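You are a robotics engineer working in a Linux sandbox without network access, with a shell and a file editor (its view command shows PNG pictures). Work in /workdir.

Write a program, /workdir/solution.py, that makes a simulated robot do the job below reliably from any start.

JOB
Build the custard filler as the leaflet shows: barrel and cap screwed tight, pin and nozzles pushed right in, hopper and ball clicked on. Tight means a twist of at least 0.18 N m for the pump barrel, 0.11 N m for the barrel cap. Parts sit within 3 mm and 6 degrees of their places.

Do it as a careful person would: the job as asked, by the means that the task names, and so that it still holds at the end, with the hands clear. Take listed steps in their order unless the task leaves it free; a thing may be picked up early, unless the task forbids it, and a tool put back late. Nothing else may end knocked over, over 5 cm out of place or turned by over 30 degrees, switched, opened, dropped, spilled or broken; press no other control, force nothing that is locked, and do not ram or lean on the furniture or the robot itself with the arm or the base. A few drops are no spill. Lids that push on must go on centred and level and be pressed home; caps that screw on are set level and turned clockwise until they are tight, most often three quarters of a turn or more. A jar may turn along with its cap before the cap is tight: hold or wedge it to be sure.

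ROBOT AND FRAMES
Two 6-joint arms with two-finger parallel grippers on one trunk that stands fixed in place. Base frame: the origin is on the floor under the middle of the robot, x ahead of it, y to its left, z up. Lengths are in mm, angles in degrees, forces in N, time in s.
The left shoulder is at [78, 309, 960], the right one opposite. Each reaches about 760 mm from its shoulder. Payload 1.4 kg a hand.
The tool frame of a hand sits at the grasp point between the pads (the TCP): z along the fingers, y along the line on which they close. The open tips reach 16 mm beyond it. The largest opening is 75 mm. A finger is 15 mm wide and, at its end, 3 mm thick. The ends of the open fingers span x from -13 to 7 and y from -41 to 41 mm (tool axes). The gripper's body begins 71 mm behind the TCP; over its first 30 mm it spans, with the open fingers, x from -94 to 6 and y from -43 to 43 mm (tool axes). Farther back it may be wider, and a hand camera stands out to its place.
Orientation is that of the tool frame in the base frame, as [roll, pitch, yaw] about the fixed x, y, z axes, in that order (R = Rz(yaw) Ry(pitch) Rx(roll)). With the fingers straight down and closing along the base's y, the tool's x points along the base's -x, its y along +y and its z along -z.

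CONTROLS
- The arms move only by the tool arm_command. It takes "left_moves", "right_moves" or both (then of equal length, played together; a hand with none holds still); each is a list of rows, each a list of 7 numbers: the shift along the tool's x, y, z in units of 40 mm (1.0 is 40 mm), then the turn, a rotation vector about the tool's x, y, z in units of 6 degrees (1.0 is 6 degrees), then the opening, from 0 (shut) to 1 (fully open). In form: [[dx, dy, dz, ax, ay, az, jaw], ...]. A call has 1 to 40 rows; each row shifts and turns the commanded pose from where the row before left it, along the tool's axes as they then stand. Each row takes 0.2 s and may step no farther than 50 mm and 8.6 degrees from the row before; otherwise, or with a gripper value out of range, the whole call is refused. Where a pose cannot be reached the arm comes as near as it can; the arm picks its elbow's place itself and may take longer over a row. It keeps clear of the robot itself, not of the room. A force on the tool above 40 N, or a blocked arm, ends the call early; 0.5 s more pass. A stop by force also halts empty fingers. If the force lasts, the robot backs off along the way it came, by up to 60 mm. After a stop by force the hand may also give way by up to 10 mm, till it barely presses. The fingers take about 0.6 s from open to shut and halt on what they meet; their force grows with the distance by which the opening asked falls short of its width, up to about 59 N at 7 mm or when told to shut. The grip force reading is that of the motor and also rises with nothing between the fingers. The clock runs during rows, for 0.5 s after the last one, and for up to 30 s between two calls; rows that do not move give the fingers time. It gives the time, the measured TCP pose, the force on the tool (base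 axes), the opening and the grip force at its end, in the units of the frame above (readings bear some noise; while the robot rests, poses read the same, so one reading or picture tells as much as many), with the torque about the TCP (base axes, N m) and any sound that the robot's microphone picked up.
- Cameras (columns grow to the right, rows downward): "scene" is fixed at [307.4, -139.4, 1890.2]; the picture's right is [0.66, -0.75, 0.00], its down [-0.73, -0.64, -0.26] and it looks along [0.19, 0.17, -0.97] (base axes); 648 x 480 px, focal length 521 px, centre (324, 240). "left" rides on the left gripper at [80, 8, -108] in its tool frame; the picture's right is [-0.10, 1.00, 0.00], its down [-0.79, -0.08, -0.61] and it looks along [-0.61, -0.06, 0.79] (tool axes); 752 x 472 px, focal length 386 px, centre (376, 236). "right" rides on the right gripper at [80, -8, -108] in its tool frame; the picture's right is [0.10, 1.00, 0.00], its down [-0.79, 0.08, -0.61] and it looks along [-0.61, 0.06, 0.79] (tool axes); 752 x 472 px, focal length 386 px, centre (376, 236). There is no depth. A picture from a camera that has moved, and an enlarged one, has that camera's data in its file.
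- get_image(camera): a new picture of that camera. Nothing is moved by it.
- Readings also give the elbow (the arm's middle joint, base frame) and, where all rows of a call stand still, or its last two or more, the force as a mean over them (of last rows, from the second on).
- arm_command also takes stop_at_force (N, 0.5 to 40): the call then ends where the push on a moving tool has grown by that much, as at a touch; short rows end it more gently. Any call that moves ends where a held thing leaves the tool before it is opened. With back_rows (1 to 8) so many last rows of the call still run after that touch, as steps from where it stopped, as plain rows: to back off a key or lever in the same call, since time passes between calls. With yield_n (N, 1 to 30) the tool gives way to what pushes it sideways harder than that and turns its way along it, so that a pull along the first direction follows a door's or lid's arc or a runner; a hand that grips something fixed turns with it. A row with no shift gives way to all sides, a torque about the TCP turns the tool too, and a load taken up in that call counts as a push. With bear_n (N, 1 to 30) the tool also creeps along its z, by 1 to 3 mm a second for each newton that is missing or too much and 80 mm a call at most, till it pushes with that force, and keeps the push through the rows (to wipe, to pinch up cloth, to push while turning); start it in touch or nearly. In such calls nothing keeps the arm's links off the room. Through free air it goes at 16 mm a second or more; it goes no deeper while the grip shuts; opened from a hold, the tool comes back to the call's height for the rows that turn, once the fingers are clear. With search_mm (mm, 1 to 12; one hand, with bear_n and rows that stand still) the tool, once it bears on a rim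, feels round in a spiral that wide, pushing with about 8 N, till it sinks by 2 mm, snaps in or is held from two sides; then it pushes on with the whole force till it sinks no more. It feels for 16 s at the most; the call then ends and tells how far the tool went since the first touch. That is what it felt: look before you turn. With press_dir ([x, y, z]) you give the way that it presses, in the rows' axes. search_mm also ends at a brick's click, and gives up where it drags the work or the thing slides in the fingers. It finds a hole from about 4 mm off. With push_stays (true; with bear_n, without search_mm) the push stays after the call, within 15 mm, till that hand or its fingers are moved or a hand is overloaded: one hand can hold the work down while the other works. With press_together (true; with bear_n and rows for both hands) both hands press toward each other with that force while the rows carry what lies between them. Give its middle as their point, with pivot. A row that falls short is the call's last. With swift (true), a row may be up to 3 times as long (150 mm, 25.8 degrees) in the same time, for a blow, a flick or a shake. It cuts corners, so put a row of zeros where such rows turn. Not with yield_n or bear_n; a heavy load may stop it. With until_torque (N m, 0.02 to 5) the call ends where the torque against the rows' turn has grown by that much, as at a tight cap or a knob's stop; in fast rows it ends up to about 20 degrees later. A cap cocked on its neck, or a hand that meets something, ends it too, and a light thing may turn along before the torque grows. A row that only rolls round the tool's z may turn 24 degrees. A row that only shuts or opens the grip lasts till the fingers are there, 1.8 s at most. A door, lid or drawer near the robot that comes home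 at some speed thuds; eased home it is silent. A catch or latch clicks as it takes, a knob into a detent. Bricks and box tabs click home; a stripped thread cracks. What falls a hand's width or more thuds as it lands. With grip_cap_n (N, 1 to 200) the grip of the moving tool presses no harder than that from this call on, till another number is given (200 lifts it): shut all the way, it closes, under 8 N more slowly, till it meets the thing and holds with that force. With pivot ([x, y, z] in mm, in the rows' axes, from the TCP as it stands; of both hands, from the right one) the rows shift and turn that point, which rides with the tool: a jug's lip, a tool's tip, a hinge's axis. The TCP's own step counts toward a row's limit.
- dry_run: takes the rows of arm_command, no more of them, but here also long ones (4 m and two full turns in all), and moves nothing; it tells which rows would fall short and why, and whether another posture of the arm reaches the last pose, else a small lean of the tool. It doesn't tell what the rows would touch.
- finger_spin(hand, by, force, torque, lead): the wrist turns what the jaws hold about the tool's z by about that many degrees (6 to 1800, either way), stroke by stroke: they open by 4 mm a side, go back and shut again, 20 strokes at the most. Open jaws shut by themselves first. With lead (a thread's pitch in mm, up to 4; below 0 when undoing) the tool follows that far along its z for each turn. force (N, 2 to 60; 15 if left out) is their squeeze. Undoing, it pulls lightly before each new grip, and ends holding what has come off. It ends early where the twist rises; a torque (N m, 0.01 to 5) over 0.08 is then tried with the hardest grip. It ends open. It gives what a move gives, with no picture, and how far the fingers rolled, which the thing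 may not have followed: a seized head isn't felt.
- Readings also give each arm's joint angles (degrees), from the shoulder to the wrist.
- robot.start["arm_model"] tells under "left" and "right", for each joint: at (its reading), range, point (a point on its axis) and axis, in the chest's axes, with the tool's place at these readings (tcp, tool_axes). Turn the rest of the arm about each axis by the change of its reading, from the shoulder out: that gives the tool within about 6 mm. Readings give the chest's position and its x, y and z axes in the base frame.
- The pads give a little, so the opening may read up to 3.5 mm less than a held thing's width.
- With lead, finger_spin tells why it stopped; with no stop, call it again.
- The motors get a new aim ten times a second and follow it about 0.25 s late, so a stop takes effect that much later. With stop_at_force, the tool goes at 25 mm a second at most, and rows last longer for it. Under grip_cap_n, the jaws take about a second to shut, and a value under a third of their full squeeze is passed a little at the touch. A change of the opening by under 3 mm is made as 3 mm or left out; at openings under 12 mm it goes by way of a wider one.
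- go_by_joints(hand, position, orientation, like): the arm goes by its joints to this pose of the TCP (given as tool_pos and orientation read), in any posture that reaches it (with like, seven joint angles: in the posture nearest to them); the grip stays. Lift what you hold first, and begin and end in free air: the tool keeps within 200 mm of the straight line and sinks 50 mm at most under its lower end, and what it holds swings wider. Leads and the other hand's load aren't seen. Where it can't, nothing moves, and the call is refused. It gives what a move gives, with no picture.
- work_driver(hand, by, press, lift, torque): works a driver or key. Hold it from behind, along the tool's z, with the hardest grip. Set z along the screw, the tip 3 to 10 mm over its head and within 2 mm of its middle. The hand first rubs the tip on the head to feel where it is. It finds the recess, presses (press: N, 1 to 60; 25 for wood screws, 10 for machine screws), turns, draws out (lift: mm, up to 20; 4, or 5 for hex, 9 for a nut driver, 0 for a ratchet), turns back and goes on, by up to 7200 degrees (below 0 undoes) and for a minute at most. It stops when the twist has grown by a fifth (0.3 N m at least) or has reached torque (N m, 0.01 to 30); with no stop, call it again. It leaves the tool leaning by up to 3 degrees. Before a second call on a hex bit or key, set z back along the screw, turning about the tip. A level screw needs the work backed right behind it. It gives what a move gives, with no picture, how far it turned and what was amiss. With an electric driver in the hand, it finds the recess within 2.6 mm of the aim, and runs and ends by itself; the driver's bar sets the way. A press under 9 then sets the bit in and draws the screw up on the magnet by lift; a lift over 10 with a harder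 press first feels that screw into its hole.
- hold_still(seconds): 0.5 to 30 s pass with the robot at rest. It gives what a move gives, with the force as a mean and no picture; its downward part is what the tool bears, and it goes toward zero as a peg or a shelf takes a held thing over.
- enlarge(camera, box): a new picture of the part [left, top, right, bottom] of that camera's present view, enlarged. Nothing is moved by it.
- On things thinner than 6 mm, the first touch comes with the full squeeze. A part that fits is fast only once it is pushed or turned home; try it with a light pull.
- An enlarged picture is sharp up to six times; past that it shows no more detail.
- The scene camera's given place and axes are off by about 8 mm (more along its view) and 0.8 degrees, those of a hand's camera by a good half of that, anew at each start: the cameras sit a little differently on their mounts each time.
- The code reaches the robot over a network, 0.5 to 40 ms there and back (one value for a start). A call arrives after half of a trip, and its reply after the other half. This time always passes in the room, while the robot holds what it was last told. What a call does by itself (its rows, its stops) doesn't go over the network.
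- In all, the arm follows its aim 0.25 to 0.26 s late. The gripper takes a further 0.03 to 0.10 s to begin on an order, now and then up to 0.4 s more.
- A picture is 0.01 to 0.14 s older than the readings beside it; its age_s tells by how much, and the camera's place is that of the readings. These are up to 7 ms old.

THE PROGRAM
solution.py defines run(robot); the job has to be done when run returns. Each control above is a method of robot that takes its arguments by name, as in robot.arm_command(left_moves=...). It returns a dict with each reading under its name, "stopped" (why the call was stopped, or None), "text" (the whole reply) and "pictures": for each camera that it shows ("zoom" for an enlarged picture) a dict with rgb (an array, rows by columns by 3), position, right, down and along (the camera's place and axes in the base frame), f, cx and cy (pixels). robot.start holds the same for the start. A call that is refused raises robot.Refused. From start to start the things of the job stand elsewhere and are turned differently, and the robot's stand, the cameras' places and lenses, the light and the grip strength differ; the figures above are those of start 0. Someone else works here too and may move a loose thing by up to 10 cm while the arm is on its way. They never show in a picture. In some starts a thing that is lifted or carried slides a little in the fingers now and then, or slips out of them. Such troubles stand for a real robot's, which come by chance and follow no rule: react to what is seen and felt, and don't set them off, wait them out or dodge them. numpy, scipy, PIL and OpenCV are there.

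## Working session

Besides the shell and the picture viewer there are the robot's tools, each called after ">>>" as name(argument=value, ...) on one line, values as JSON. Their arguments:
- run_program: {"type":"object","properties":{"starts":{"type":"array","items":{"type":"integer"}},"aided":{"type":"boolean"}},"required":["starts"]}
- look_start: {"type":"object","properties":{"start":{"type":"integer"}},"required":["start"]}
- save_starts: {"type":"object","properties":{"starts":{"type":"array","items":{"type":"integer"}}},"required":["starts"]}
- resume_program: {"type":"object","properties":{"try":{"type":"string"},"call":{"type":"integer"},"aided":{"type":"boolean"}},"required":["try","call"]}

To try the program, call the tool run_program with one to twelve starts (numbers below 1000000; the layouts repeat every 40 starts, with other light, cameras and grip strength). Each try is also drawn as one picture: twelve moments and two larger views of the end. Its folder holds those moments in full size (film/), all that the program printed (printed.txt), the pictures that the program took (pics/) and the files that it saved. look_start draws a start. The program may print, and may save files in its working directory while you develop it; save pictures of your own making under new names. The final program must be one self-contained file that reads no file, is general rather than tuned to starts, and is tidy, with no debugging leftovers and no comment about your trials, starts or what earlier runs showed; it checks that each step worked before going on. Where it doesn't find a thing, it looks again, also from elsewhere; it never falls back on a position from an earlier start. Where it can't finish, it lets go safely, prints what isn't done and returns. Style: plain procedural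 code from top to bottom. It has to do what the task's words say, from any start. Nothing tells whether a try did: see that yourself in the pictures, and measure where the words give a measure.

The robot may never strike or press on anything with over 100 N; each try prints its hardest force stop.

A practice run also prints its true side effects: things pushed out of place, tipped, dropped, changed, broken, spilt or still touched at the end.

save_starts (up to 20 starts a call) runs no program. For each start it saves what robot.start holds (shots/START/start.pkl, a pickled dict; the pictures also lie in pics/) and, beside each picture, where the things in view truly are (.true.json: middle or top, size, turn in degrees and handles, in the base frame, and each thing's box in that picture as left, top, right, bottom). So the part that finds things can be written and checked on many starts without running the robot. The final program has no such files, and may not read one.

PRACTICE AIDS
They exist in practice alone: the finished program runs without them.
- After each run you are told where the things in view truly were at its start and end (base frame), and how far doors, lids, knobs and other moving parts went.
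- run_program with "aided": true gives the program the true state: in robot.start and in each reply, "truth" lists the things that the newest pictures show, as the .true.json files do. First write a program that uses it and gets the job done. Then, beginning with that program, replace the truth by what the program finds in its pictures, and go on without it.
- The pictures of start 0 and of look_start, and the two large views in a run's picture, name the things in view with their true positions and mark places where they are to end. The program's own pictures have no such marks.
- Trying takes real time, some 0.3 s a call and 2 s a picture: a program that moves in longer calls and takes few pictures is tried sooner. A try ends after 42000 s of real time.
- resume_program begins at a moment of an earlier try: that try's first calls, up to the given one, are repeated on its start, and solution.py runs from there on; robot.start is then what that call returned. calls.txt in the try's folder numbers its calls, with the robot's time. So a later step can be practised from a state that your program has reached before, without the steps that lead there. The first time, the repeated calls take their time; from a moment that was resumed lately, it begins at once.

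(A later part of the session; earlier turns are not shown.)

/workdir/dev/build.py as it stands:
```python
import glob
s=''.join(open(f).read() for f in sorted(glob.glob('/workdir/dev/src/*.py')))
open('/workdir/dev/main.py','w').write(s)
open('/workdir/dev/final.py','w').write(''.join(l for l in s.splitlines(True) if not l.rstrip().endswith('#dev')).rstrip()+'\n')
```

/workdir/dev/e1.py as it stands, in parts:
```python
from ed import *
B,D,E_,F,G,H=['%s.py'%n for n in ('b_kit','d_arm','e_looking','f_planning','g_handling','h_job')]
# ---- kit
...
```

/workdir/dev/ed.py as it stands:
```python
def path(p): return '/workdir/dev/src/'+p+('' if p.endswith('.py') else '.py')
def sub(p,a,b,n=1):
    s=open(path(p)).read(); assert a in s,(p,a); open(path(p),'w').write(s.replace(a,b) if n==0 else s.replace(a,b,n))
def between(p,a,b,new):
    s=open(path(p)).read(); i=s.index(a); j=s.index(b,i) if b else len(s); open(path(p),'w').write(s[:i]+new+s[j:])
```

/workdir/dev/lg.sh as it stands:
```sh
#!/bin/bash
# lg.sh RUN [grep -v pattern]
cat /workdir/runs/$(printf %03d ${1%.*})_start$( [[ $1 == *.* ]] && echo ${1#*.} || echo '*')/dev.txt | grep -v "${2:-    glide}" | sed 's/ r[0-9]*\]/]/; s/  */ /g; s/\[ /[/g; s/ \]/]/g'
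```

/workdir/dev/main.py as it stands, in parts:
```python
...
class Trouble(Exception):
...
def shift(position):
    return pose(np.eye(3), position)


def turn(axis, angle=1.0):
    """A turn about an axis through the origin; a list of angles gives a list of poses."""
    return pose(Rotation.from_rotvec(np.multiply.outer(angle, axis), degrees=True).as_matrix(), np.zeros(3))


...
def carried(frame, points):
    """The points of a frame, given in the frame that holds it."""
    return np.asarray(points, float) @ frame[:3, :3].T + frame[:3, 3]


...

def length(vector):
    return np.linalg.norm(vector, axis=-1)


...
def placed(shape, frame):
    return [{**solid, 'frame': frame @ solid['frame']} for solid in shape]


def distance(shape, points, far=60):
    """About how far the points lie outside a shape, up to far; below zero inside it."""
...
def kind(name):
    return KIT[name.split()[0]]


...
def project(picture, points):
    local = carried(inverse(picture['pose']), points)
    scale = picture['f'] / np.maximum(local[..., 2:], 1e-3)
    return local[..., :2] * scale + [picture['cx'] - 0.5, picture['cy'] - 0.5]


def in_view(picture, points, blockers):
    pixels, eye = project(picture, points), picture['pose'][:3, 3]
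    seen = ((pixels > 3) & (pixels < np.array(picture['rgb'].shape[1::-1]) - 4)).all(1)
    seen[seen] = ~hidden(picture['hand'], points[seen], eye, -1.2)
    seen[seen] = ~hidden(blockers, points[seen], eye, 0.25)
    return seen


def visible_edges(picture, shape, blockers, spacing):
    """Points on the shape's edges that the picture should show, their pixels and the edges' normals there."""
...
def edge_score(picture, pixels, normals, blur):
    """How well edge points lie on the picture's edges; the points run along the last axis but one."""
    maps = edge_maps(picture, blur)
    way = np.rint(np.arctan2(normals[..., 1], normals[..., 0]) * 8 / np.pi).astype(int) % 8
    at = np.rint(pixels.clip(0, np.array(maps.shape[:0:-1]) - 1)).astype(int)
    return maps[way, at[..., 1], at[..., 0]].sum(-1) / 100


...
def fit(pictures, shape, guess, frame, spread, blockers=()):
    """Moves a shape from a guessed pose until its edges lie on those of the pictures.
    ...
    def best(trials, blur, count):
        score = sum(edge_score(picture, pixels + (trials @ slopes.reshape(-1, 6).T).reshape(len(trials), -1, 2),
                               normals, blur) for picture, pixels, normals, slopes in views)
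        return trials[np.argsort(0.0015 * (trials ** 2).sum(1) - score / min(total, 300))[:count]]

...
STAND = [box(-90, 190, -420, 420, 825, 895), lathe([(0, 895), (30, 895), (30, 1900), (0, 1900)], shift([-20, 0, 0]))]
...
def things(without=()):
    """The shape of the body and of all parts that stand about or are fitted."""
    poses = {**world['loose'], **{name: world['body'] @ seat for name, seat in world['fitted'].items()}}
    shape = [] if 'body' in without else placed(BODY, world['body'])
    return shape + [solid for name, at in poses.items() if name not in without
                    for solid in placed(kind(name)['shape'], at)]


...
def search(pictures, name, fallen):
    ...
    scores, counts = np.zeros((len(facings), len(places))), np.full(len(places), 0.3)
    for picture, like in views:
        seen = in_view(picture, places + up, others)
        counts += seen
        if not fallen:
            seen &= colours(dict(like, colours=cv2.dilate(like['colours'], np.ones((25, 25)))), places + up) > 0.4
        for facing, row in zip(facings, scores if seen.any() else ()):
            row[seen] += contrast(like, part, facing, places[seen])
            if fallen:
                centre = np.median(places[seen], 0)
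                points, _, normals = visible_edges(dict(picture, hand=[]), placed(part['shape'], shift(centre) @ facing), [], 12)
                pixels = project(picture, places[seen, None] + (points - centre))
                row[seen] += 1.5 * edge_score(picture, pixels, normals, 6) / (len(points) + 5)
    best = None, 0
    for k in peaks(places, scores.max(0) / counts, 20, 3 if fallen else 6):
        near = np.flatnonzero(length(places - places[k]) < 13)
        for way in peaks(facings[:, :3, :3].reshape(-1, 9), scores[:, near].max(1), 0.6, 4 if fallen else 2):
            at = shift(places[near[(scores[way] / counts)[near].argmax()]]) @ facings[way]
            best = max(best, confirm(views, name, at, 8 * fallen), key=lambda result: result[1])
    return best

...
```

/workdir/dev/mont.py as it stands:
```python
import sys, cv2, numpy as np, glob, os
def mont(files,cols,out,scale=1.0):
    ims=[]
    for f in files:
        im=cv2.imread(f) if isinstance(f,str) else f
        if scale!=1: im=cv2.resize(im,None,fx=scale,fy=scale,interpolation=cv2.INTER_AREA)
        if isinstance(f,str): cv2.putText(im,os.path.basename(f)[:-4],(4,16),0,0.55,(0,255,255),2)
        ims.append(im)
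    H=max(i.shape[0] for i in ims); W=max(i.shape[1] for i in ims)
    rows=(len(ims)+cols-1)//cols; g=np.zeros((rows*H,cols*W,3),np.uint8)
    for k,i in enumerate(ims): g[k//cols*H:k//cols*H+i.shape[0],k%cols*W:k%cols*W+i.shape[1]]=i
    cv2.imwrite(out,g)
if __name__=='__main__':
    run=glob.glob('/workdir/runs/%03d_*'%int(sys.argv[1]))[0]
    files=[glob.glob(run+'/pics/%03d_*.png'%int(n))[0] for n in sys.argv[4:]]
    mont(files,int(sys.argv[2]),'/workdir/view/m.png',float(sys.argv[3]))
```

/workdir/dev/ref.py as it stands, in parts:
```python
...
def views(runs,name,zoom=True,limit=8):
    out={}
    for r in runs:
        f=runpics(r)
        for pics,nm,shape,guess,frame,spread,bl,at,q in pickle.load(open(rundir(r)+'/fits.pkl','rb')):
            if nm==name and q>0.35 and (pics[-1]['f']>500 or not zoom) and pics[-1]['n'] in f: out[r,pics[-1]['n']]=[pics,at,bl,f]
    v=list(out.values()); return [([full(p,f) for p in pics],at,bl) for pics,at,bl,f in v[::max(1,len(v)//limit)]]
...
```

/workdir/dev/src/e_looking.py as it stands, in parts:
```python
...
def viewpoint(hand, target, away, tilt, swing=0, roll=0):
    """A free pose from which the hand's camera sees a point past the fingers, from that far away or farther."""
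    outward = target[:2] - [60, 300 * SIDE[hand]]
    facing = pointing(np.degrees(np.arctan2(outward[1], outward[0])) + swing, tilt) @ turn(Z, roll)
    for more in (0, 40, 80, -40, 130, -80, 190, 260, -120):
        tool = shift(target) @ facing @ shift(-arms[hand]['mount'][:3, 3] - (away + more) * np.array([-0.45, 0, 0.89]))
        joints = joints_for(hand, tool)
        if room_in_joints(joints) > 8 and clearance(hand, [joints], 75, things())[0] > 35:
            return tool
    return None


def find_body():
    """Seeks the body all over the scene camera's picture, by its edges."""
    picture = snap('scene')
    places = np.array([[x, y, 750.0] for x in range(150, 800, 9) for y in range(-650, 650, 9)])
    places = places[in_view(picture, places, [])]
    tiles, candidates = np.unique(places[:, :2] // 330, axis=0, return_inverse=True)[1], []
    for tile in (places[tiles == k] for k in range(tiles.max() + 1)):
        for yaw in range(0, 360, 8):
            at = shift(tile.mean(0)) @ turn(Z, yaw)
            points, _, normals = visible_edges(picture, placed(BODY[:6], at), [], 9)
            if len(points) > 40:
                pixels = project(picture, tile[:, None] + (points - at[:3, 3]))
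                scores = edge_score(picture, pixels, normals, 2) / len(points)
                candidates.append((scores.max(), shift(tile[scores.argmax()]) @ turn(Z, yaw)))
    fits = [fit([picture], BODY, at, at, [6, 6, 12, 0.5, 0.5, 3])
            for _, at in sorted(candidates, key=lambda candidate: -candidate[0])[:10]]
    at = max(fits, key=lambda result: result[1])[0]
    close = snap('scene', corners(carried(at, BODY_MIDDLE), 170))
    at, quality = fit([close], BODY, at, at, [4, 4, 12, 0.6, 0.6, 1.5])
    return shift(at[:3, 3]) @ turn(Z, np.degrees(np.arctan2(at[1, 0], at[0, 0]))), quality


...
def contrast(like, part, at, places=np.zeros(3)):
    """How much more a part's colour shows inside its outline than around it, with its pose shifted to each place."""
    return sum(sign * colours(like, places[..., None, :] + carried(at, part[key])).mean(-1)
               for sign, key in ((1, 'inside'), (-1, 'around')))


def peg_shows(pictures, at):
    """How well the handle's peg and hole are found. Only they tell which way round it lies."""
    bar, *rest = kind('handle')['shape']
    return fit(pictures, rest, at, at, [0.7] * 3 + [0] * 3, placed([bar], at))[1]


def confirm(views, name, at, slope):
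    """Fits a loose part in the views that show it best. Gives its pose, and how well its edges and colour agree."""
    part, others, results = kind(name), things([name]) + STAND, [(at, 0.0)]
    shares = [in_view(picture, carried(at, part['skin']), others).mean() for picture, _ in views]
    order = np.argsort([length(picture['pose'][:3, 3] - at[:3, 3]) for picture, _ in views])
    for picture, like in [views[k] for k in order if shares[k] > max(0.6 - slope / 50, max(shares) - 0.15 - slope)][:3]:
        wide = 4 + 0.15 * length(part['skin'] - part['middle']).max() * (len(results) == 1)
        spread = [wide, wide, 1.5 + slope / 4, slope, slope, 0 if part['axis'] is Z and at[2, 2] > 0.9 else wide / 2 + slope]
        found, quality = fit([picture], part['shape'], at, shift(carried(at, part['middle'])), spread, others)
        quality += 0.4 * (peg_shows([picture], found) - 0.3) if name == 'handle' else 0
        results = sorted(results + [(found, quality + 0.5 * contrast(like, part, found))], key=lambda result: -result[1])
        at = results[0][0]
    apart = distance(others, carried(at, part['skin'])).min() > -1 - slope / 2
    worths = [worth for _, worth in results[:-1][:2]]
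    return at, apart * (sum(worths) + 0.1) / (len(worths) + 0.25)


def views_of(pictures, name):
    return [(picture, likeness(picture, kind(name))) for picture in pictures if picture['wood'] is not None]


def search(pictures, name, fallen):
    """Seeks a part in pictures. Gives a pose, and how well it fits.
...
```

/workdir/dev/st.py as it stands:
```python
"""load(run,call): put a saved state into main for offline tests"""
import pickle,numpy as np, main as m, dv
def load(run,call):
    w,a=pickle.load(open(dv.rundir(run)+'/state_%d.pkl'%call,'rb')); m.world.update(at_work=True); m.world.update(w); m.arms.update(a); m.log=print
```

View /workdir/view/m.png

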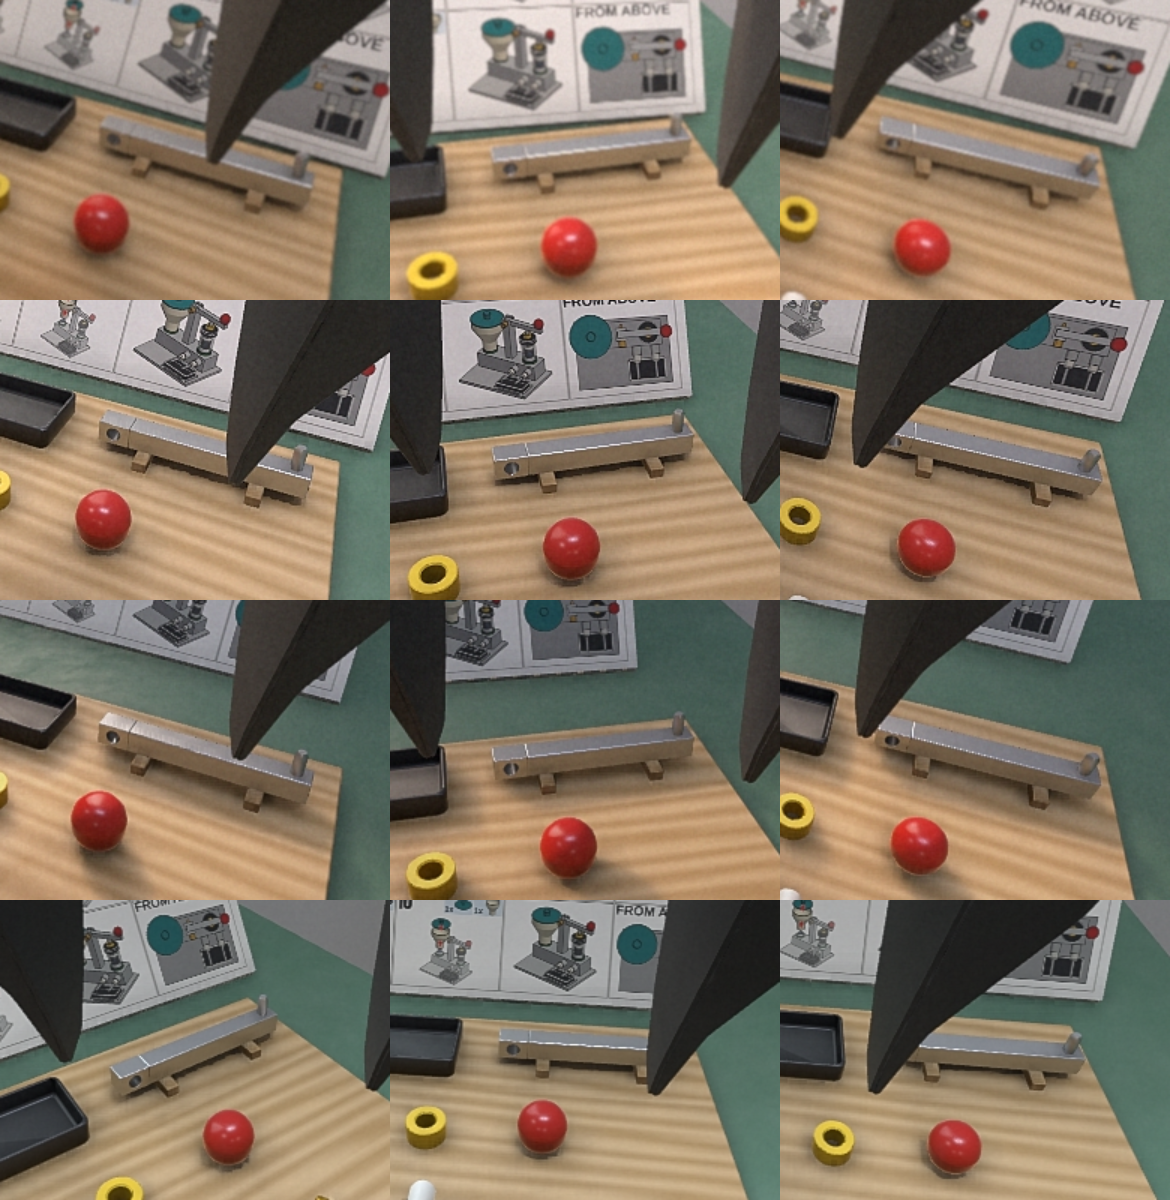

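```bash
cd /workdir/dev; cp -r src src_v12; python3 - <<'E'
from ed import *
sub('e_looking',"""            if fallen:
                centre = np.median(places[seen], 0)
                points, _, normals = visible_edges(dict(picture, hand=[]), placed(part['shape'], shift(centre) @ facing), [], 12)
                pixels = project(picture, places[seen, None] + (points - centre))
                row[seen] += 1.5 * edge_score(picture, pixels, normals, 6) / (len(points) + 5)""",
"""            if fallen or name == 'handle':  # its sides mirror the wood
                centre = np.median(places[seen], 0)
                points, _, normals = visible_edges(dict(picture, hand=[]), placed(part['shape'], shift(centre) @ facing), [], 12 if fallen else 4)
                pixels = project(picture, places[seen, None] + (points - centre))
                row[seen] += (1.5 if fallen else 6) * edge_score(picture, pixels, normals, 6 if fallen else 1.5) / (len(points) + 5)""")
E
python3 build.py; time python3 t25.py 64.8 64.9 64.13 61.4 | grep -v true
```

```text
64.8
    handle [328.5 101.   16.    0.    0.    0. ] -> [326.7 102.2  13.9   0.    0.   19.6] 0.37
    handle [423.5 103.   16.    0.    0.  180. ] -> [426.8 114.   19.    0.    0.  177.4] 0.39
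    handle [324.5 101.   16.    0.    0.    0. ] -> [288.4 121.8  17.4   0.    0.   -2.2] 0.36
    handle [344.5 101.   16.    0.    0.    0. ] -> [339.2 109.1  17.4   0.    0.   15.3] 0.33
    handle [475.5 103.   16.    0.    0.  180. ] -> [480.3 137.9  16.8   0.    0.  176.8] 0.34
    handle [376.5 101.   16.    0.    0.    0. ] -> [345.9 134.9  16.3   0.    0.   -2.7] 0.3
    handle [427.5 123.   16.    0.    0.  180. ] -> [405.3 104.7  15.7   0.    0.  175.5] 0.41
    handle [316.5 121.   16.    0.    0.    0. ] -> [286.9 122.   17.5   0.    0.   -2.5] 0.35
    handle [284.5 105.   16.    0.    0.    0. ] -> [288.8  93.4  11.4   0.    0.   -2.4] 0.41
64.9
    handle [443.5  91.   16.    0.    0.  180. ] -> [ 406.3  135.9   16.4   -0.    -0.  -179.9] 0.31
    handle [320.5  89.   16.    0.    0.    0. ] -> [292.3 137.9  17.    0.    0.    0.8] 0.4
    handle [475.5  91.   16.    0.    0.  180. ] -> [ 464.   139.3   16.2   -0.    -0.  -178.9] 0.34
    handle [360.5  89.   16.    0.    0.    0. ] -> [347.4 135.3  16.5   0.    0.    1.3] 0.36
    handle [447.5 103.   16.    0.    0.  180. ] -> [404.1 130.9  14.5   0.    0.  179.9] 0.39
    handle [348.5 105.   16.    0.    0.    0. ] -> [347.6 136.1  16.5   0.    0.    1.1] 0.38
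    handle [483.5  91.   16.    0.    0.  180. ] -> [ 469.4  139.    16.4   -0.    -0.  -179.2] 0.31
    handle [320.5  89.   16.    0.    0.    0. ] -> [292.3 137.9  17.    0.    0.    0.8] 0.4
    handle [431.5  91.   16.    0.    0.  180. ] -> [403.7 130.4  14.5   0.    0.  179.5] 0.39
    handle [320.5  93.   16.    0.    0.    0. ] -> [292.4 138.   16.9   0.    0.    0.8] 0.42
    handle [443.5 103.   16.    0.    0.  180. ] -> [ 436.1  143.5   16.9   -0.    -0.  -178.2] 0.37
64.13
    handle [320.5  89.   16.    0.    0.    0. ] -> [286.5 102.8  15.7   0.    0.    0.8] 0.44
    handle [435.5  87.   16.    0.    0.  180. ] -> [ 441.2  105.    16.    -0.    -0.  -179. ] 0.51
    handle [312.5  89.   16.    0.    0.    0. ] -> [287.6 102.7  15.7   0.    0.    0.9] 0.44
    handle [423.5  87.   16.    0.    0.  180. ] -> [ 437.9   97.1   13.9   -0.    -0.  -179.2] 0.48
    handle [439.5 107.   16.    0.    0.  180. ] -> [ 428.7  105.2   15.3   -0.    -0.  -179.3] 0.46
    handle [324.5 105.   16.    0.    0.    0. ] -> [287.1 103.4  15.2   0.    0.    0.8] 0.43
    handle [336.5  89.   16.    0.    0.    0. ] -> [319.3  89.5  14.6   0.    0.    0.1] 0.78
    handle [447.5  91.   16.    0.    0.  180. ] -> [ 442.8  106.    14.7   -0.    -0.  -179.3] 0.5
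    handle [459.5 107.   16.    0.    0.  180. ] -> [ 442.8  106.8   14.    -0.    -0.  -179.1] 0.52
    handle [348.5 105.   16.    0.    0.    0. ] -> [320.4  94.7  14.4   0.    0.    0.7] 0.62
    handle [284.5  89.   16.    0.    0.    0. ] -> [319.3  93.7  14.8   0.    0.    0.8] 0.6
61.4
    handle [364.5 105.   16.    0.    0.    0. ] -> [349.  142.7  16.2   0.    0.   -0.2] 0.3
    handle [415.5 107.   16.    0.    0.  180. ] -> [422.8 140.5  16.7   0.    0.  179.1] 0.34
    handle [296.5 109.   16.    0.    0.    0. ] -> [311.9 144.4  16.1   0.    0.    0.2] 0.4
    handle [372.5 105.   16.    0.    0.    0. ] -> [349.7 142.2  16.1   0.    0.    0.2] 0.3
real	0m19.112s
user	0m25.669s
sys	0m0.480s
```

```bash
cd /workdir/dev; cp src_v12/e_looking.py src/e_looking.py; python3 - <<'E'
from ed import *
between('e_looking',"def confirm(","def views_of(",'''def confirm(views, name, at, slope):
    """Fits a loose part in the views that show it best. Gives its pose, and how well its edges and colour agree."""
    part, others, worths = kind(name), things([name]) + STAND, []
    shares = [in_view(picture, carried(at, part['skin']), others).mean() for picture, _ in views]
    order = np.argsort([length(picture['pose'][:3, 3] - at[:3, 3]) for picture, _ in views])
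    for picture, like in [views[k] for k in order if shares[k] > max(0.6 - slope / 50, max(shares) - 0.15 - slope)][:3]:
        wide = 4 + 0.15 * length(part['skin'] - part['middle']).max() * (not worths)
        spread = [wide, wide, 1.5 + slope / 4, slope, slope, 0 if part['axis'] is Z and at[2, 2] > 0.9 else wide / 2 + slope]
        frame, sides, results = shift(carried(at, part['middle'])) @ turn(Z, heading_of(at[:, 0])), [0], []
        if name == 'handle':  # its long edges are all alike, so it is tried from side to side
            sides, spread = (0, -7, 7, -14, 14)[:3 if worths else 5], [wide, 2, 1.5 + slope / 4, slope, slope / 3, 1 + slope / 2]
        for side in sides:
            found, worth = fit([picture], part['shape'], shift(side * frame[:3, 1]) @ at, frame, spread, others)
            worth += 0.4 * (peg_shows([picture], found) - 0.3) if name == 'handle' else 0
            results.append((worth + 0.5 * contrast(like, part, found), found))
        worth, found = max(results, key=lambda result: result[0])
        at, worths = found if worth > max(worths, default=0) else at, sorted(worths + [worth])[-2:]
    apart = distance(others, carried(at, part['skin'])).min() > -1 - slope / 2
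    return at, apart * (sum(worths) + 0.1) / (len(worths) + 0.25)


''')
sub('a_geometry','''def length(vector):''','''def heading_of(vector):
    return np.degrees(np.arctan2(vector[1], vector[0]))


def length(vector):''')
sub('e_looking',"np.degrees(np.arctan2(outward[1], outward[0]))","heading_of(outward)")
sub('e_looking',"np.degrees(np.arctan2(at[1, 0], at[0, 0]))","heading_of(at[:, 0])")
E
python3 build.py; time python3 t25.py 64.8 64.9 64.13 61.4 64.11 61.12 61.19 61.7 59.17| grep -v true
```

```text
64.8
    handle [443.5 103.   16.    0.    0.  180. ] -> [434.6  83.9  18.7   0.    0.  179.8] 0.53
    handle [336.5  97.   16.    0.    0.    0. ] -> [318.8  87.7  15.    0.    0.   -0. ] 0.7
    handle [463.5 103.   16.    0.    0.  180. ] -> [ 440.2  101.9   19.4   -0.    -0.  -178.4] 0.5
64.9
    handle [447.5 103.   16.    0.    0.  180. ] -> [ 440.1   93.9   12.    -0.    -0.  -179.7] 0.61
    handle [336.5 101.   16.    0.    0.    0. ] -> [318.1  90.9  15.6   0.    0.    0. ] 0.8
    handle [455.5 103.   16.    0.    0.  180. ] -> [ 438.8   91.5   14.3   -0.    -0.  -179.7] 0.6
    handle [344.5 101.   16.    0.    0.    0. ] -> [320.5  86.9  16.7   0.    0.    0.6] 0.77
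    handle [479.5 107.   16.    0.    0.  180. ] -> [ 464.   107.2   14.8   -0.    -0.  -179. ] 0.42
    handle [380.5 101.   16.    0.    0.    0. ] -> [320.5  87.   16.7   0.    0.    0.6] 0.77
    handle [-324.5  -13.    16.     0.     0.   180. ] -> [-329.6  -14.7   16.     0.     0.   178.3] 0.41
    handle [324.5 101.   16.    0.    0.    0. ] -> [318.1  90.9  15.6   0.    0.    0. ] 0.8
    handle [435.5 103.   16.    0.    0.  180. ] -> [ 438.1   91.6   14.    -0.    -0.  -179.4] 0.57
64.13
    handle [447.5 103.   16.    0.    0.  180. ] -> [ 434.9   86.5   18.3   -0.    -0.  -179.6] 0.56
    handle [332.5 101.   16.    0.    0.    0. ] -> [319.3  88.8  15.    0.    0.    0.1] 0.79
    handle [455.5 103.   16.    0.    0.  180. ] -> [ 440.8  103.7   16.5   -0.    -0.  -179.3] 0.57
    handle [344.5 105.   16.    0.    0.    0. ] -> [319.2  88.7  15.5   0.    0.    0.3] 0.77
    handle [435.5 107.   16.    0.    0.  180. ] -> [ 443.3  108.4   12.2   -0.    -0.  -179.4] 0.5
    handle [320.5 101.   16.    0.    0.    0. ] -> [319.4  87.1  16.3   0.    0.    0.1] 0.79
61.4
    handle [344.5 101.   16.    0.    0.    0. ] -> [319.1  92.2  15.    0.    0.   -0.1] 0.76
    handle [463.5 103.   16.    0.    0.  180. ] -> [440.6 102.   20.2   0.    0.  179.7] 0.58
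    handle [487.5 103.   16.    0.    0.  180. ] -> [435.9  89.3  16.4   0.    0.  180. ] 0.59
    handle [364.5 101.   16.    0.    0.    0. ] -> [319.2  92.3  14.9   0.    0.   -0.2] 0.76
    handle [320.5 101.   16.    0.    0.    0. ] -> [319.   92.1  15.1   0.    0.   -0.1] 0.69
    handle [443.5 103.   16.    0.    0.  180. ] -> [440.5 101.9  20.3   0.    0.  179.8] 0.58
    handle [511.5 103.   16.    0.    0.  180. ] -> [467.3 108.2  14.9   0.    0.  179.8] 0.49
    handle [392.5 101.   16.    0.    0.    0. ] -> [349.5 104.9  18.2   0.    0.   -0.4] 0.48
    handle [308.5 105.   16.    0.    0.    0. ] -> [318.4  91.   16.    0.    0.   -0.1] 0.7
    handle [419.5 107.   16.    0.    0.  180. ] -> [401.8 104.2  18.5   0.    0.  179.4] 0.52
64.11
    handle [467.5 103.   16.    0.    0.  180. ] -> [ 443.3   90.4   12.6   -0.    -0.  -179.8] 0.57
    handle [344.5 101.   16.    0.    0.    0. ] -> [320.1  94.4  13.6   0.    0.    0.4] 0.79
    handle [459.5 103.   16.    0.    0.  180. ] -> [ 441.8   88.    15.    -0.    -0.  -179.8] 0.56
    handle [336.5  97.   16.    0.    0.    0. ] -> [320.   88.8  14.1   0.    0.   -0. ] 0.77
    handle [475.5  99.   16.    0.    0.  180. ] -> [ 444.2   91.7   11.2   -0.    -0.  -179.8] 0.57
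    handle [368.5 101.   16.    0.    0.    0. ] -> [320.2  94.5  13.6   0.    0.    0.4] 0.79
    handle [439.5  99.   16.    0.    0.  180. ] -> [ 438.4   90.9   12.    -0.    -0.  -179.9] 0.6
    handle [320.5  97.   16.    0.    0.    0. ] -> [320.   88.8  14.1   0.    0.   -0. ] 0.77
    handle [511.5 103.   16.    0.    0.  180. ] -> [ 442.1   88.    15.    -0.    -0.  -179.9] 0.57
    handle [400.5  97.   16.    0.    0.    0. ] -> [346.   99.3  11.5   0.    0.    0.7] 0.49
61.12
    handle [435.5 103.   16.    0.    0.  180. ] -> [ 436.4   92.7   13.4   -0.    -0.  -179.6] 0.59
    handle [324.5 101.   16.    0.    0.    0. ] -> [317.3  89.5  19.4   0.    0.    0.9] 0.78
    handle [447.5 103.   16.    0.    0.  180. ] -> [ 438.1   88.5   16.4   -0.    -0.  -179.5] 0.57
    handle [340.5 101.   16.    0.    0.    0. ] -> [320.9  87.3  16.8   0.    0.    0.3] 0.76
    handle [491.5 107.   16.    0.    0.  180. ] -> [ 483.3  106.6   14.8   -0.    -0.  -179.6] 0.36
    handle [376.5 101.   16.    0.    0.    0. ] -> [317.5  89.7  19.3   0.    0.    0.9] 0.78
    handle [419.5 103.   16.    0.    0.  180. ] -> [ 436.3   92.6   13.4   -0.    -0.  -179.6] 0.58
    handle [316.5 101.   16.    0.    0.    0. ] -> [317.3  89.4  19.4   0.    0.    0.9] 0.78
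    handle [284.5 101.   16.    0.    0.    0. ] -> [320.8  87.2  16.9   0.    0.    0.3] 0.74
    handle [407.5 103.   16.    0.    0.  180. ] -> [ 433.8   89.2   15.3   -0.    -0.  -179.6] 0.59
61.19
    handle [332.5  93.   16.    0.    0.    0. ] -> [320.7  87.2  13.    0.    0.   -0.1] 0.79
    handle [443.5  99.   16.    0.    0.  180. ] -> [ 444.5  110.6    8.1   -0.    -0.  -179.6] 0.56
    handle [451.5  99.   16.    0.    0.  180. ] -> [432.1  85.3  16.3   0.    0.  180. ] 0.59
    handle [340.5  97.   16.    0.    0.    0. ] -> [320.6  87.9  12.4   0.    0.   -0.1] 0.79
    handle [411.5  99.   16.    0.    0.  180. ] -> [ 414.    77.2   17.2   -0.    -0.  -179.9] 0.47
    handle [312.5  93.   16.    0.    0.    0. ] -> [320.7  87.1  13.    0.    0.   -0.1] 0.79
61.7
    handle [455.5 107.   16.    0.    0.  180. ] -> [ 441.7  115.6   10.8   -0.    -0.  -179.9] 0.57
    handle [340.5 105.   16.    0.    0.    0. ] -> [319.9  90.5  16.9   0.    0.    0.1] 0.78
    handle [443.5 103.   16.    0.    0.  180. ] -> [ 441.2  113.5   12.3   -0.    -0.  -179.9] 0.55
    handle [324.5 105.   16.    0.    0.    0. ] -> [314.8  87.2  12.1   0.    0.   -0.1] 0.83
    handle [284.5 105.   16.    0.    0.    0. ] -> [316.8  92.1  19.    0.    0.    0.5] 0.81
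    handle [407.5 103.   16.    0.    0.  180. ] -> [ 402.1  106.7   17.    -0.    -0.  -179.7] 0.53
59.17
    handle [475.5 111.   16.    0.    0.  180. ] -> [ 439.   114.8   18.2   -0.    -0.  -179.1] 0.55
    handle [360.5 109.   16.    0.    0.    0. ] -> [322.2  96.1  18.2   0.    0.    0.9] 0.65
    handle [491.5 111.   16.    0.    0.  180. ] -> [ 441.2  117.7   15.8   -0.    -0.  -179.1] 0.54
    handle [376.5 101.   16.    0.    0.    0. ] -> [328.1  98.8  16.    0.    0.    1. ] 0.68
    handle [423.5 107.   16.    0.    0.  180. ] -> [ 436.9  112.8   19.9   -0.    -0.  -179. ] 0.61
    handle [324.5 109.   16.    0.    0.    0. ] -> [322.5  95.6  18.7   0.    0.    0.8] 0.65
    handle [435.5 103.   16.    0.    0.  180. ] -> [ 437.6  114.1   19.1   -0.    -0.  -178.7] 0.6
    handle [328.5 109.   16.    0.    0.    0. ] -> [322.5  95.6  18.7   0.    0.    0.8] 0.65
    handle [495.5 115.   16.    0.    0.  180. ] -> [ 440.4  116.6   16.8   -0.    -0.  -179.1] 0.55
    handle [384.5 113.   16.    0.    0.    0. ] -> [332.2 116.8  15.2   0.    0.    0.8] 0.53
real	1m3.009s
user	1m48.406s
sys	0m0.582s
```

```bash
cd /workdir/dev; for s in 8 9 11 13; do echo == $s; ./lg.sh 64.$s | grep "fit spring\|fit barrel\|SEATED spring\|SEATED barrel\|DROPTEST spring\|DROPTEST barrel\|CMP .* barrel\|CMP .* spring\|look spring" | cut -c1-130 | awk 'NR<=60' | sed 's/ d \[.*//' | tr '\n' ';' | cut -c1-3000; echo; done
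```

```text
== 8
[318 477s] fit barrel [318] q 0.67;[322 480s] fit barrel [322, 318] q 0.62;[332 491s] fit barrel [332] q 0.68;[336 495s] fit barrel [336, 332] q 0.58;[342 501s] fit barrel [342] q 0.36;[342 501s] fit barrel [342] q 0.53;[346 510s] fit barrel [346] q 0.51;[346 510s] fit barrel [346] q 0.47;[346 510s] fit barrel [346] q 0.57;[352 516s] fit barrel [352] q 0.57;[352 516s] fit barrel [352] q 0.55;[357 520s] fit barrel [357] q 0.58;[357 520s] fit barrel [357] q 0.47;[362 525s] fit barrel [362] q 0.58;[362 525s] fit barrel [362] q 0.58;[369 534s] fit barrel [369] q 0.34;[369 534s] fit barrel [369] q 0.62;[375 539s] fit barrel [375] q 0.63;[375 539s] SEATED barrel 0.63 [-0.1 0.6 1.7 -1.1 -0. -0.] verr [0.3 1.4 -4.2];[386 557s] fit barrel [386] q 0.56;[386 557s] SEATED barrel 0.56 [-1.6 -0.2 6. -0.2 0.9 -0.] verr [-0.5 -0.1 0.1];[395 570s] fit barrel [395] q 0.55;[395 570s] SEATED barrel 0.55 [-1.4 -0.2 5.5 -0.3 1. -0.] verr [-0.2 0.1 -0.4];[404 582s] fit barrel [404] q 0.57;[404 582s] SEATED barrel 0.57 [-1.5 -0.1 4.7 -0.1 1. -0.] verr [-1.3 -0. -0.2];[413 594s] fit barrel [413] q 0.57;[413 594s] SEATED barrel 0.57 [-1.4 -0.1 4.1 -0.2 1. -0.] verr [-1.3 -0. -0.8];[422 606s] fit barrel [422] q 0.58;[422 606s] SEATED barrel 0.58 [-1.3 -0.1 3.5 -0.2 1. -0.] verr [-1.1 0. -0.4];[431 619s] fit barrel [431] q 0.57;[431 619s] SEATED barrel 0.57 [-1.4 -0.2 2.8 -0.3 1.1 -0.] verr [-1.2 0. -0.1];[440 631s] fit barrel [440] q 0.58;[440 631s] SEATED barrel 0.58 [-2.3 -0.5 3.2 -0.2 0.6 -0.] verr [-2.4 -0.3 0.3];[449 644s] fit barrel [449] q 0.57;[449 644s] SEATED barrel 0.57 [-1.4 -0.2 1.5 -0.2 1. -0.] verr [-1.3 -0. -0.4];[458 657s] fit barrel [458] q 0.57;[458 657s] SEATED barrel 0.57 [-1.9 -0.5 2. -0.3 0.4 -0.] verr [-2.1 -0.2 1.1];[467 668s] fit barrel [467] q 0.60;[467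 668s] SEATED barrel 0.6 [0.1 -0.2 1.4 0.2 0.7 0.] verr [0.1 -0.3 0.5];[476 684s] fit barrel [476] q 0.62;[476 684s] SEATED barrel 0.62 [-1.5 -0.3 -0. -0.2 0.4 -0.] verr [-1.7 -0.1 0.1];[485 696s] fit barrel [485] q 0.62;[485 696s] SEATED barrel 0.62 [-0.1 -0.1 0.1 -0.3 -0.7 -0.] verr [-1. 0.1 0.2];[494 704s] fit barrel [494] q 0.62;[494 704s] SEATED barrel 0.62 [-0.4 0.1 -0. -0.2 -0.6 -0.] verr [-1.3 0.3 0.1];[503 712s] fit barrel [503] q 0.62;[503 712s] SEATED barrel 0.62 [-0.2 0. 0. -0.3 -0.6 -0.] verr [-1.2 0.2 0.1];[512 721s] fit barrel [512] q 0.62;[512 721s] SEATED barrel 0.62 [0.1 -0.1 0.2 -0.2 -0.7 -0.] verr [-0.8 0. 0.3];[521 729s] fit barrel [521] q 0.63;[521 729s] SEATED barrel 0.63 [-0.3 0. -0. -0.2 -0.6 -0.] verr [-1.2 0.2 0.1];[530 737s] fit barrel [530] q 0.62;[530 737s] SEATED barrel 0.62 [-0.5 0.1 -0.1 -0.4 -0.5 -0.] verr [-1.3 0.3 0.];[539 746s] fit barrel [539] q 0.62;[539 746s] SEATED barrel 0.62 [-0. -0.1 0.1 -0.3 -0.6 -0.] verr [-0.9 0.1 0.2];[548 755s] fit barrel [548] q 0.62;[548 755s] SEATED barrel 0.62 [-0.7 0.2 -0.2 -0.3 -0.4 -0.] verr [-1.5 0.3 -0.1];[557 764s] fit barrel [557] q 0.63;[557 764s] SEATED barrel 0.63 [-1. 0.3 -0.3 -0.1 -0.6 -0.] verr [-1.9 0.4 -0.2];[566 7

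== 9
[126 222s] DROPTEST spring board 150;[131 232s] fit spring [131] q 0.54;[135 235s] fit spring [135, 131] q 0.53;[141 242s] fit spring [141] q 0.28;[141 242s] fit spring [141] q 0.54;[154 257s] fit spring [149] q 0.50;[154 257s] fit spring [153] q 0.41;[154 257s] fit spring [149] q 0.57;[154 257s] fit spring [153] q 0.55;[154 257s] CMP found spring est [560. -134. 758.] tilt 1 head 28 true ([542.0, -142.0, 767.0], 0, -87.0);[158 265s] fit spring [158] q 0.52;[162 269s] fit spring [162, 158] q 0.53;[168 275s] fit spring [168] q 0.40;[168 275s] fit spring [168] q 0.56;

== 11
[284 390s] fit barrel [284] q 0.71;[288 394s] fit barrel [288, 284] q 0.59;[294 400s] fit barrel [294] q 0.42;[294 400s] fit barrel [294] q 0.58;[298 409s] fit barrel [298] q 0.55;[298 409s] fit barrel [298] q 0.53;[304 415s] fit barrel [304] q 0.57;[304 415s] fit barrel [304] q 0.57;[309 419s] fit barrel [309] q 0.52;[309 419s] fit barrel [309] q 0.54;[314 424s] fit barrel [314] q 0.34;[314 424s] fit barrel [314] q 0.63;[320 428s] fit barrel [320] q 0.60;[320 428s] SEATED barrel 0.6 [-0.1 0.8 1.9 0.5 0.2 -0.] verr [0.7 0.6 -4.];[332 448s] fit barrel [332] q 0.63;[332 448s] SEATED barrel 0.63 [-0.6 0. 6.5 -0.1 0.9 -0.] verr [0.7 0.3 0.6];[341 460s] fit barrel [341] q 0.62;[341 460s] SEATED barrel 0.62 [-0.5 0.1 5.9 -0. 1. -0.] verr [0.9 0.3 0.];[350 473s] fit barrel [350] q 0.62;[350 473s] SEATED barrel 0.62 [-0.3 0.1 5.3 -0.1 1. 0.] verr [1.1 0.3 0.4];[359 486s] fit barrel [359] q 0.61;[359 486s] SEATED barrel 0.61 [-0.5 0.1 4.6 -0.1 1. -0.] verr [0.8 0.3 -0.3];[368 498s] fit barrel [368] q 0.64;[368 498s] SEATED barrel 0.64 [-0.3 0.1 4. -0.1 1. 0.] verr [1.1 0.3 0.1];[377 511s] fit barrel [377] q 0.64;[377 511s] SEATED barrel 0.64 [-0.6 0.1 3.3 -0.1 1.1 -0.] verr [0.8 0.3 0.4];[386 523s] fit barrel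 [386] q 0.64;[386 523s] SEATED barrel 0.64 [-0.7 0.1 2.6 -0.1 1. -0.] verr [0.7 0.3 -0.3];[395 535s] fit barrel [395] q 0.62;[395 535s] SEATED barrel 0.62 [-0.6 0.1 1.9 -0.1 0.9 -0.] verr [0.7 0.3 -0.];[404 548s] fit barrel [404] q 0.61;[404 548s] SEATED barrel 0.61 [-0.5 0.1 1.4 0. 1.1 0.] verr [1. 0.3 0.5];[413 560s] fit barrel [413] q 0.62;[413 560s] SEATED barrel 0.62 [-0.5 0.1 0.7 -0.1 1. -0.] verr [0.8 0.3 -0.2];[422 574s] fit barrel [422] q 0.63;[422 574s] SEATED barrel 0.63 [-0.9 0.1 0.3 0. 1. -0.] verr [0.5 0.3 0.4];[431 585s] fit barrel [431] q 0.65;[431 585s] SEATED barrel 0.65 [0. -0.1 0.8 0.3 0.6 0.] verr [1.1 -0.1 0.8];[440 594s] fit barrel [440] q 0.66;[440 594s] SEATED barrel 0.66 [0.4 -0.3 0.9 0.2 0.6 0.] verr [1.5 -0.3 1.];[445 602s] fit spring [445] q 0.50;[449 606s] fit spring [449, 445] q 0.42;[449 606s] fit spring [449, 445] q 0.42;[458 616s] fit spring [453] q 0.44;[458 616s] fit spring [457] q 0.38;[458 616s] fit spring [453] q 0.52;[458 616s] fit spring [457] q 0.51;[462 623s] fit spring [462] q 0.51;[466 627s] fit spring [466, 462] q 0.49;[476 638s] fit spring [476] q 0.50;[480 641s] fit spring [480, 476] q 0.51;[486 648s] fit spring [486] q 0.32;[486 648s] fit spring [486] q 0.49;[486 648s] fit spring [486] q 0.49;[486 648s] fit spring [486] q 0.49;[490 652s] fit barrel [489, 490] q 0.70;[490 652s] fit spring [490] q 0.51;[490 652s] fit spring [490] q 0.54;[490 652s] look spring [2.280e+01 -4.340e+01 1.032e+02 -1.000e-01 -2.000e-01 4.000e-01] [-0.8 1.4 -0.3] verr [-1.5 3.6 -1.1];[496 658s] fit barrel [495, 496] q 0.66;

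== 13
[88 156s] fit barrel [83] q 0.66;[88 156s] fit barrel [87] q 0.50;[88 156s] fit barrel [83] q 0.66;[88 156s] fit barrel [87] q 0.50;[96 168s] fit barrel [91] q 0.64;[96 168s] fit barrel [95] q 0.57;[96 168s] fit barrel [91] q 0.64;[96 168s] fit barrel [95] q 0.57;[139 223s] DROPTEST barrel board 110;[144 232s] fit barrel [144] q 0.16;[144 232s] fit barrel [144] q 0.30;[153 243s] fit barrel [148] q 0.67;[153 243s] fit barrel [152] q 0.53;[153 243s] fit barrel [148] q 0.67;[153 243s] fit barrel [152] q 0.54;[157 251s] fit barrel [157] q 0.61;[161 255s] fit barrel [161, 157] q 0.52;[167 261s] fit barrel [167] q 0.46;[167 261s] fit barrel [167] q 0.60;[180 277s] fit barrel [175] q 0.40;[180 277s] fit barrel [179] q 0.43;[188 292s] fit barrel [183] q 0.38;[188 292s] fit barrel [187] q 0.43;[200 312s] fit barrel [195] q 0.50;[200 312s] fit barrel [199] q 0.14;[208 325s] fit barrel [203] q 0.44;[208 325s] fit barrel [207] q 0.42;[220 346s] CMP found barrel est [459. 417. 769.] tilt 90 head 22 true ([446.0, 421.0, 774.0], 90, -67.0);[224 360s] fit barrel [224] q 0.40;[224 360s] fit barrel [224] q 0.40;[233 370s] fit barrel [228] q 0.48;[233 370s] fit barrel [232] q 0.41;[241 385s] fit barrel [236] q 0.45;[241 385s] fit barrel [240] q 0.41;[269 436s] fit barrel [269] q 0.43;[269 436s] fit barrel [269] q 0.41;[278 447s] fit barrel [273] q 0.48;[278 447s] fit barrel [277] q 0.41;[306 494s] fit barrel [306] q 0.40;[306 494s] fit barrel [306] q 0.41;[315 505s] fit barrel [310] q 0.47;[315 505s] fit barrel [314] q 0.42;[343 551s] fit barrel [343] q 0.41;[343 551s] fit barrel [343] q 0.39;[352 562s] fit barrel [347] q 0.48;[352 562s] fit barrel [351] q 0.42;[376 604s] fit barrel [376] q 0.40;[376 604s] fit barrel [376] q 0.40;[385 615s] fit barrel [380] q 0.48;[385 615s] fit barrel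 [384] q 0.42;[409 657s] fit barrel [409] q 0.41;[409 657s] fit barrel [409] q 0.41;[418 668s] fit barrel [413] q 0.47;[418 668s] fit barrel [417] q 0.42;[442 710s] fit barrel [442] q 0.40;[442 710s] fit barrel [442] q 0.40;[451 721s] fit barrel [446] q 0.47;[451 721s] fit barrel [450] q 0.41;[459 736s] fit barrel [454] q 0.38;[459 736s] fit barrel [458] q 0.41;
```

```bash
cd /workdir/dev; grep -h "SEATED spring\|look spring" ../runs/06[14]_start*/dev.txt ../runs/059_start*/dev.txt | sed 's/  */ /g' | cut -c1-170 | tail -50; cat st.py; sed -n 1,60p dv.py
```

```text
[768 1012s r2427] look spring [-3.4 -1.1 71.4 -0.5 -2. 0.2] [-0.5 0.1 0.4] verr [3.1 0. 3.7]
[773 1016s r2432] look spring [-6.1 -0.8 74.5 1. 1.4 0.1] [-0.7 0.1 0.5] verr [ 2.9 -0.8 3.7]
[781 1028s r2478] look spring [-8.2 -0.7 63.9 -0.3 3.9 0.5] [-0.4 -0. 0.6] verr [ 2.6 -0.9 2.9]
[787 1033s r2492] look spring [ 7.8 3.6 72.9 0.9 0. -0.1] [-0.5 -0. 0.6] verr [ 4. -0.9 3.4]
[792 1037s r2501] look spring [ 4.3 0.6 72.8 -0.3 -0.8 -0.2] [-0.5 0. 0.2] verr [ 3.4 -1.7 2.1]
[801 1051s r2549] look spring [ 0.3 7.9 67.1 1.4 5. -5.5] [-0.3 0. 0.5] verr [ 1.9 0.1 -1.2]
[490 652s r958] look spring [ 2.280e+01 -4.340e+01 1.032e+02 -1.000e-01 -2.000e-01 4.000e-01] [-0.8 1.4 -0.3] verr [-1.5 3.6 -1.1]
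[496 658s r967] look spring [ 0.2 -1.7 72.1 -0.3 -0. 0.2] [-0.8 1.4 -0.1] verr [-1.8 4. -1. ]
[501 663s r978] look spring [-0.3 -0.3 54.1 -1.6 -0.8 -0.1] [-0.9 1.8 0.1] verr [-1.7 3.1 -0.7]
[509 673s r1004] look spring [-0.9 1.8 0.1] 
[509 673s r1004] SEATED spring 0.62 [-3.1 4.4 -4.3 -0.4 0.4 -0. ] verr [-2.2 4.7 -4.3]
[514 678s r1009] look spring [-0.9 1.8 0.1] 
[514 678s r1009] SEATED spring 0.59 [-2.3 4.8 -3.5 -0.5 0.7 -0. ] verr [-1.4 5.1 -3.4]
[639 844s r1277] look spring [ 2.150e+01 -4.210e+01 1.045e+02 -1.000e-01 -7.000e-01 4.000e-01] [-1.1 1.7 -0.6] verr [-3.2 3.7 -1.1]
[645 849s r1287] look spring [-0.2 -1.4 71.7 -0.2 -0.1 0.4] [-0.7 1.3 -0.1] verr [-2.4 4. -1.4]
[651 855s r1301] look spring [-0.8 0.2 54.5 -1.6 -0.5 -0.1] [-0.8 1.3 0.2] verr [-3.2 3.9 -0.3]
[659 866s r1329] look spring [-0.8 1.3 0.2] 
[659 866s r1330] SEATED spring 0.63 [-3.4 4. -3.9 -0.6 1. -0. ] verr [-3.7 4.2 -3.9]
[664 870s r1335] look spring [-0.8 1.3 0.2] 
[664 870s r1336] SEATED spring 0.55 [-2. 3.7 -1.9 -1.2 1.3 -0. ] verr [-2.2 4. -1.9]
[425 613s r1145] look spring [ 22.4 -36. 103.5 1.5 1.2 0.5] [ 0.4 -0.1 0.9] verr [-2.4 2.9 -1.6]
[431 619s r1158] look spring [ 0.9 0. 68. -0.3 -0.2 0.1] [0. 0.1 0.8] verr [-1.9 3.9 -2.2]
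[436 623s r1167] look spring [-1.5 -0.9 72.5 0. -0.1 0.2] [-0. 0.2 0.6] verr [-2.4 4.1 -1.9]
[452 644s r1242] look spring [ 29.7 -42.7 105.3 -11.3 -6.2 -0.4] [ 0.4 -0.3 0.5] verr [-2. 3.3 -0.5]
[458 650s r1254] look spring [ 3. -4.1 75.1 -0.8 -0.3 0.1] [-0.8 0.8 0.2] verr [-1.7 2.6 1.2]
[463 654s r1265] look spring [ 1.6 0.3 73.8 -0.1 0.2 -0.1] [-0.7 0.7 0.1] verr [-1.9 2.8 1. ]
[470 665s r1307] look spring [-0.4 -0.1 56.3 -0.2 -0.5 -0.1] [-0.6 0.5 0.2] verr [-0.9 1.3 1.6]
[477 675s r1353] look spring [-0.6 0.5 0.2] 
[477 675s r1353] SEATED spring 0.52 [-0.9 2.7 -1. -0.3 1. -0. ] verr [-2.4 2.6 -1. ]
[437 610s r1164] look spring [ 31. -33.2 107. -0.6 -1.4 0.6] [ 0.5 -0.4 0.7] verr [-2.5 3.8 -3.2]
[443 615s r1176] look spring [ 1.8 -1. 72.7 -0.5 -0.4 0.1] [-0.1 0.8 0.4] verr [-2.4 4.6 -1.9]
[450 626s r1219] look spring [-1.9 2.6 55.3 -3.5 -1.8 0.4] [0.1 0.7 0.3] verr [-2.7 5.4 -4.4]
[457 636s r1266] look spring [0.1 0.7 0.3] 
[457 636s r1267] SEATED spring 0.48 [-3. 3. -4.4 0.1 5.7 -0. ] verr [-2.6 4.9 -4.5]
[575 815s r1648] look spring [ 24. -43.9 105.6 0.7 -0.2 0.6] [0. 0.5 0.2] verr [-3.5 5.4 -3.2]
[581 821s r1659] look spring [ 3.5 -4.7 64.9 -1.3 -0.9 0. ] [-0.2 0.7 0.2] verr [-3.4 5.3 -2.9]
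[586 825s r1669] look spring [-0.5 -2.3 70.6 -1.2 -0.4 0. ] [-0.3 0.8 -0. ] verr [-3.3 4.8 -3.4]
[595 835s r1695] look spring [ 1. -0.3 59.6 -1.1 -0.9 0.6] [-0.3 0.8 0.4] verr [-3.1 5.8 -3. ]
[601 840s r1708] look spring [ 1.4 -1. 72.6 -1.2 -0.3 -0.2] [-0.3 0.8 -0.1] verr [-3.4 5.1 -2.5]
[609 849s r1728] look spring [ 0.1 -1.3 60.1 -2.1 -0.4 1. ] [-0.4 1. 0.1] verr [-2.9 5.2 -2.8]
[615 855s r1742] look spring [-1.8 1.4 73.7 1.3 0.7 0.4] [-0.4 0.9 -0.3] verr [-4.5 6. -3.6]
[625 869s r1783] look spring [-1.4 3.8 58.5 -1.3 -0. 0.7] [-0.4 0.9 0.5] verr [-4.3 6.1 -3.1]
[632 880s r1825] look spring [-0.4 0.9 0.5] 
[632 880s r1826] SEATED spring 0.25 [ 4.5 6. 31.7 0.4 -1.4 -0. ] verr [ 6.7 3.9 -21.3]
[638 886s r1833] look spring [-0.4 0.9 0.5] 
[638 886s r1834] SEATED spring 0.39 [ 0.1 -1.3 57. -11.7 -15. -1.6] verr [-1.2 -0.2 3.2]
[643 890s r1841] look spring [-0.4 0.9 0.5] 
[643 890s r1841] SEATED spring 0.42 [ -3.4 -3. 53.5 -14.9 -21.1 -2.1] verr [-6.1 -1.1 -1. ]
[648 897s r1849] look spring [-0.4 0.9 0.5] 
[648 897s r1850] SEATED spring 0.3 [ 1. -0.7 67.1 -7.2 -2.3 0. ] verr [ 2.9 -0.8 13.9]
"""load(run,call): put a saved state into main for offline tests"""
import pickle,numpy as np, main as m, dv
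def load(run,call):
    w,a=pickle.load(open(dv.rundir(run)+'/state_%d.pkl'%call,'rb')); m.world.update(at_work=True); m.world.update(w); m.arms.update(a); m.log=print
"""dev helpers on top of main"""
import cv2, numpy as np, main as m
from mont import mont
np.set_printoptions(precision=2,suppress=True,linewidth=200)
def draw(pic,items,blockers=(),im=None):
    im=np.ascontiguousarray(pic['rgb'][...,::-1]).copy() if im is None else im
    for shape,T in items:
        P,u,n=m.visible_edges(pic,m.placed(shape,T),list(blockers),5)
        if not len(P): continue
        d,w=m.match(pic,u,n,1.0)
        for p,ww in zip(u,w): cv2.circle(im,(int(p[0]*16),int(p[1]*16)),14,(0,255,0) if ww>0.5 else (0,0,255),-1,cv2.LINE_AA,4)
    return im
import glob, pickle
def rundir(a):
    a=str(a).split('.'); return glob.glob('/workdir/runs/%03d_start%s'%(int(a[0]),a[1] if len(a)>1 else '*'))[0]
def runpics(a):
    run=rundir(a)
    if glob.glob(run+'/my'): return {int(f.split('/')[-1][:-4]):f for f in glob.glob(run+'/my/*.png')}
    files=sorted(f for f in glob.glob(run+'/pics/*.png') if '/000_' not in f)
    log=pickle.load(open(run+'/log.pkl','rb')); ns=[l[0] for l in log if l[1] in('get_image','enlarge')]
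    return dict(zip(ns,files[len(files)-len(ns):]))
def full(p,files): return dict(p,rgb=cv2.imread(files[p['n']])[...,::-1].copy())
```

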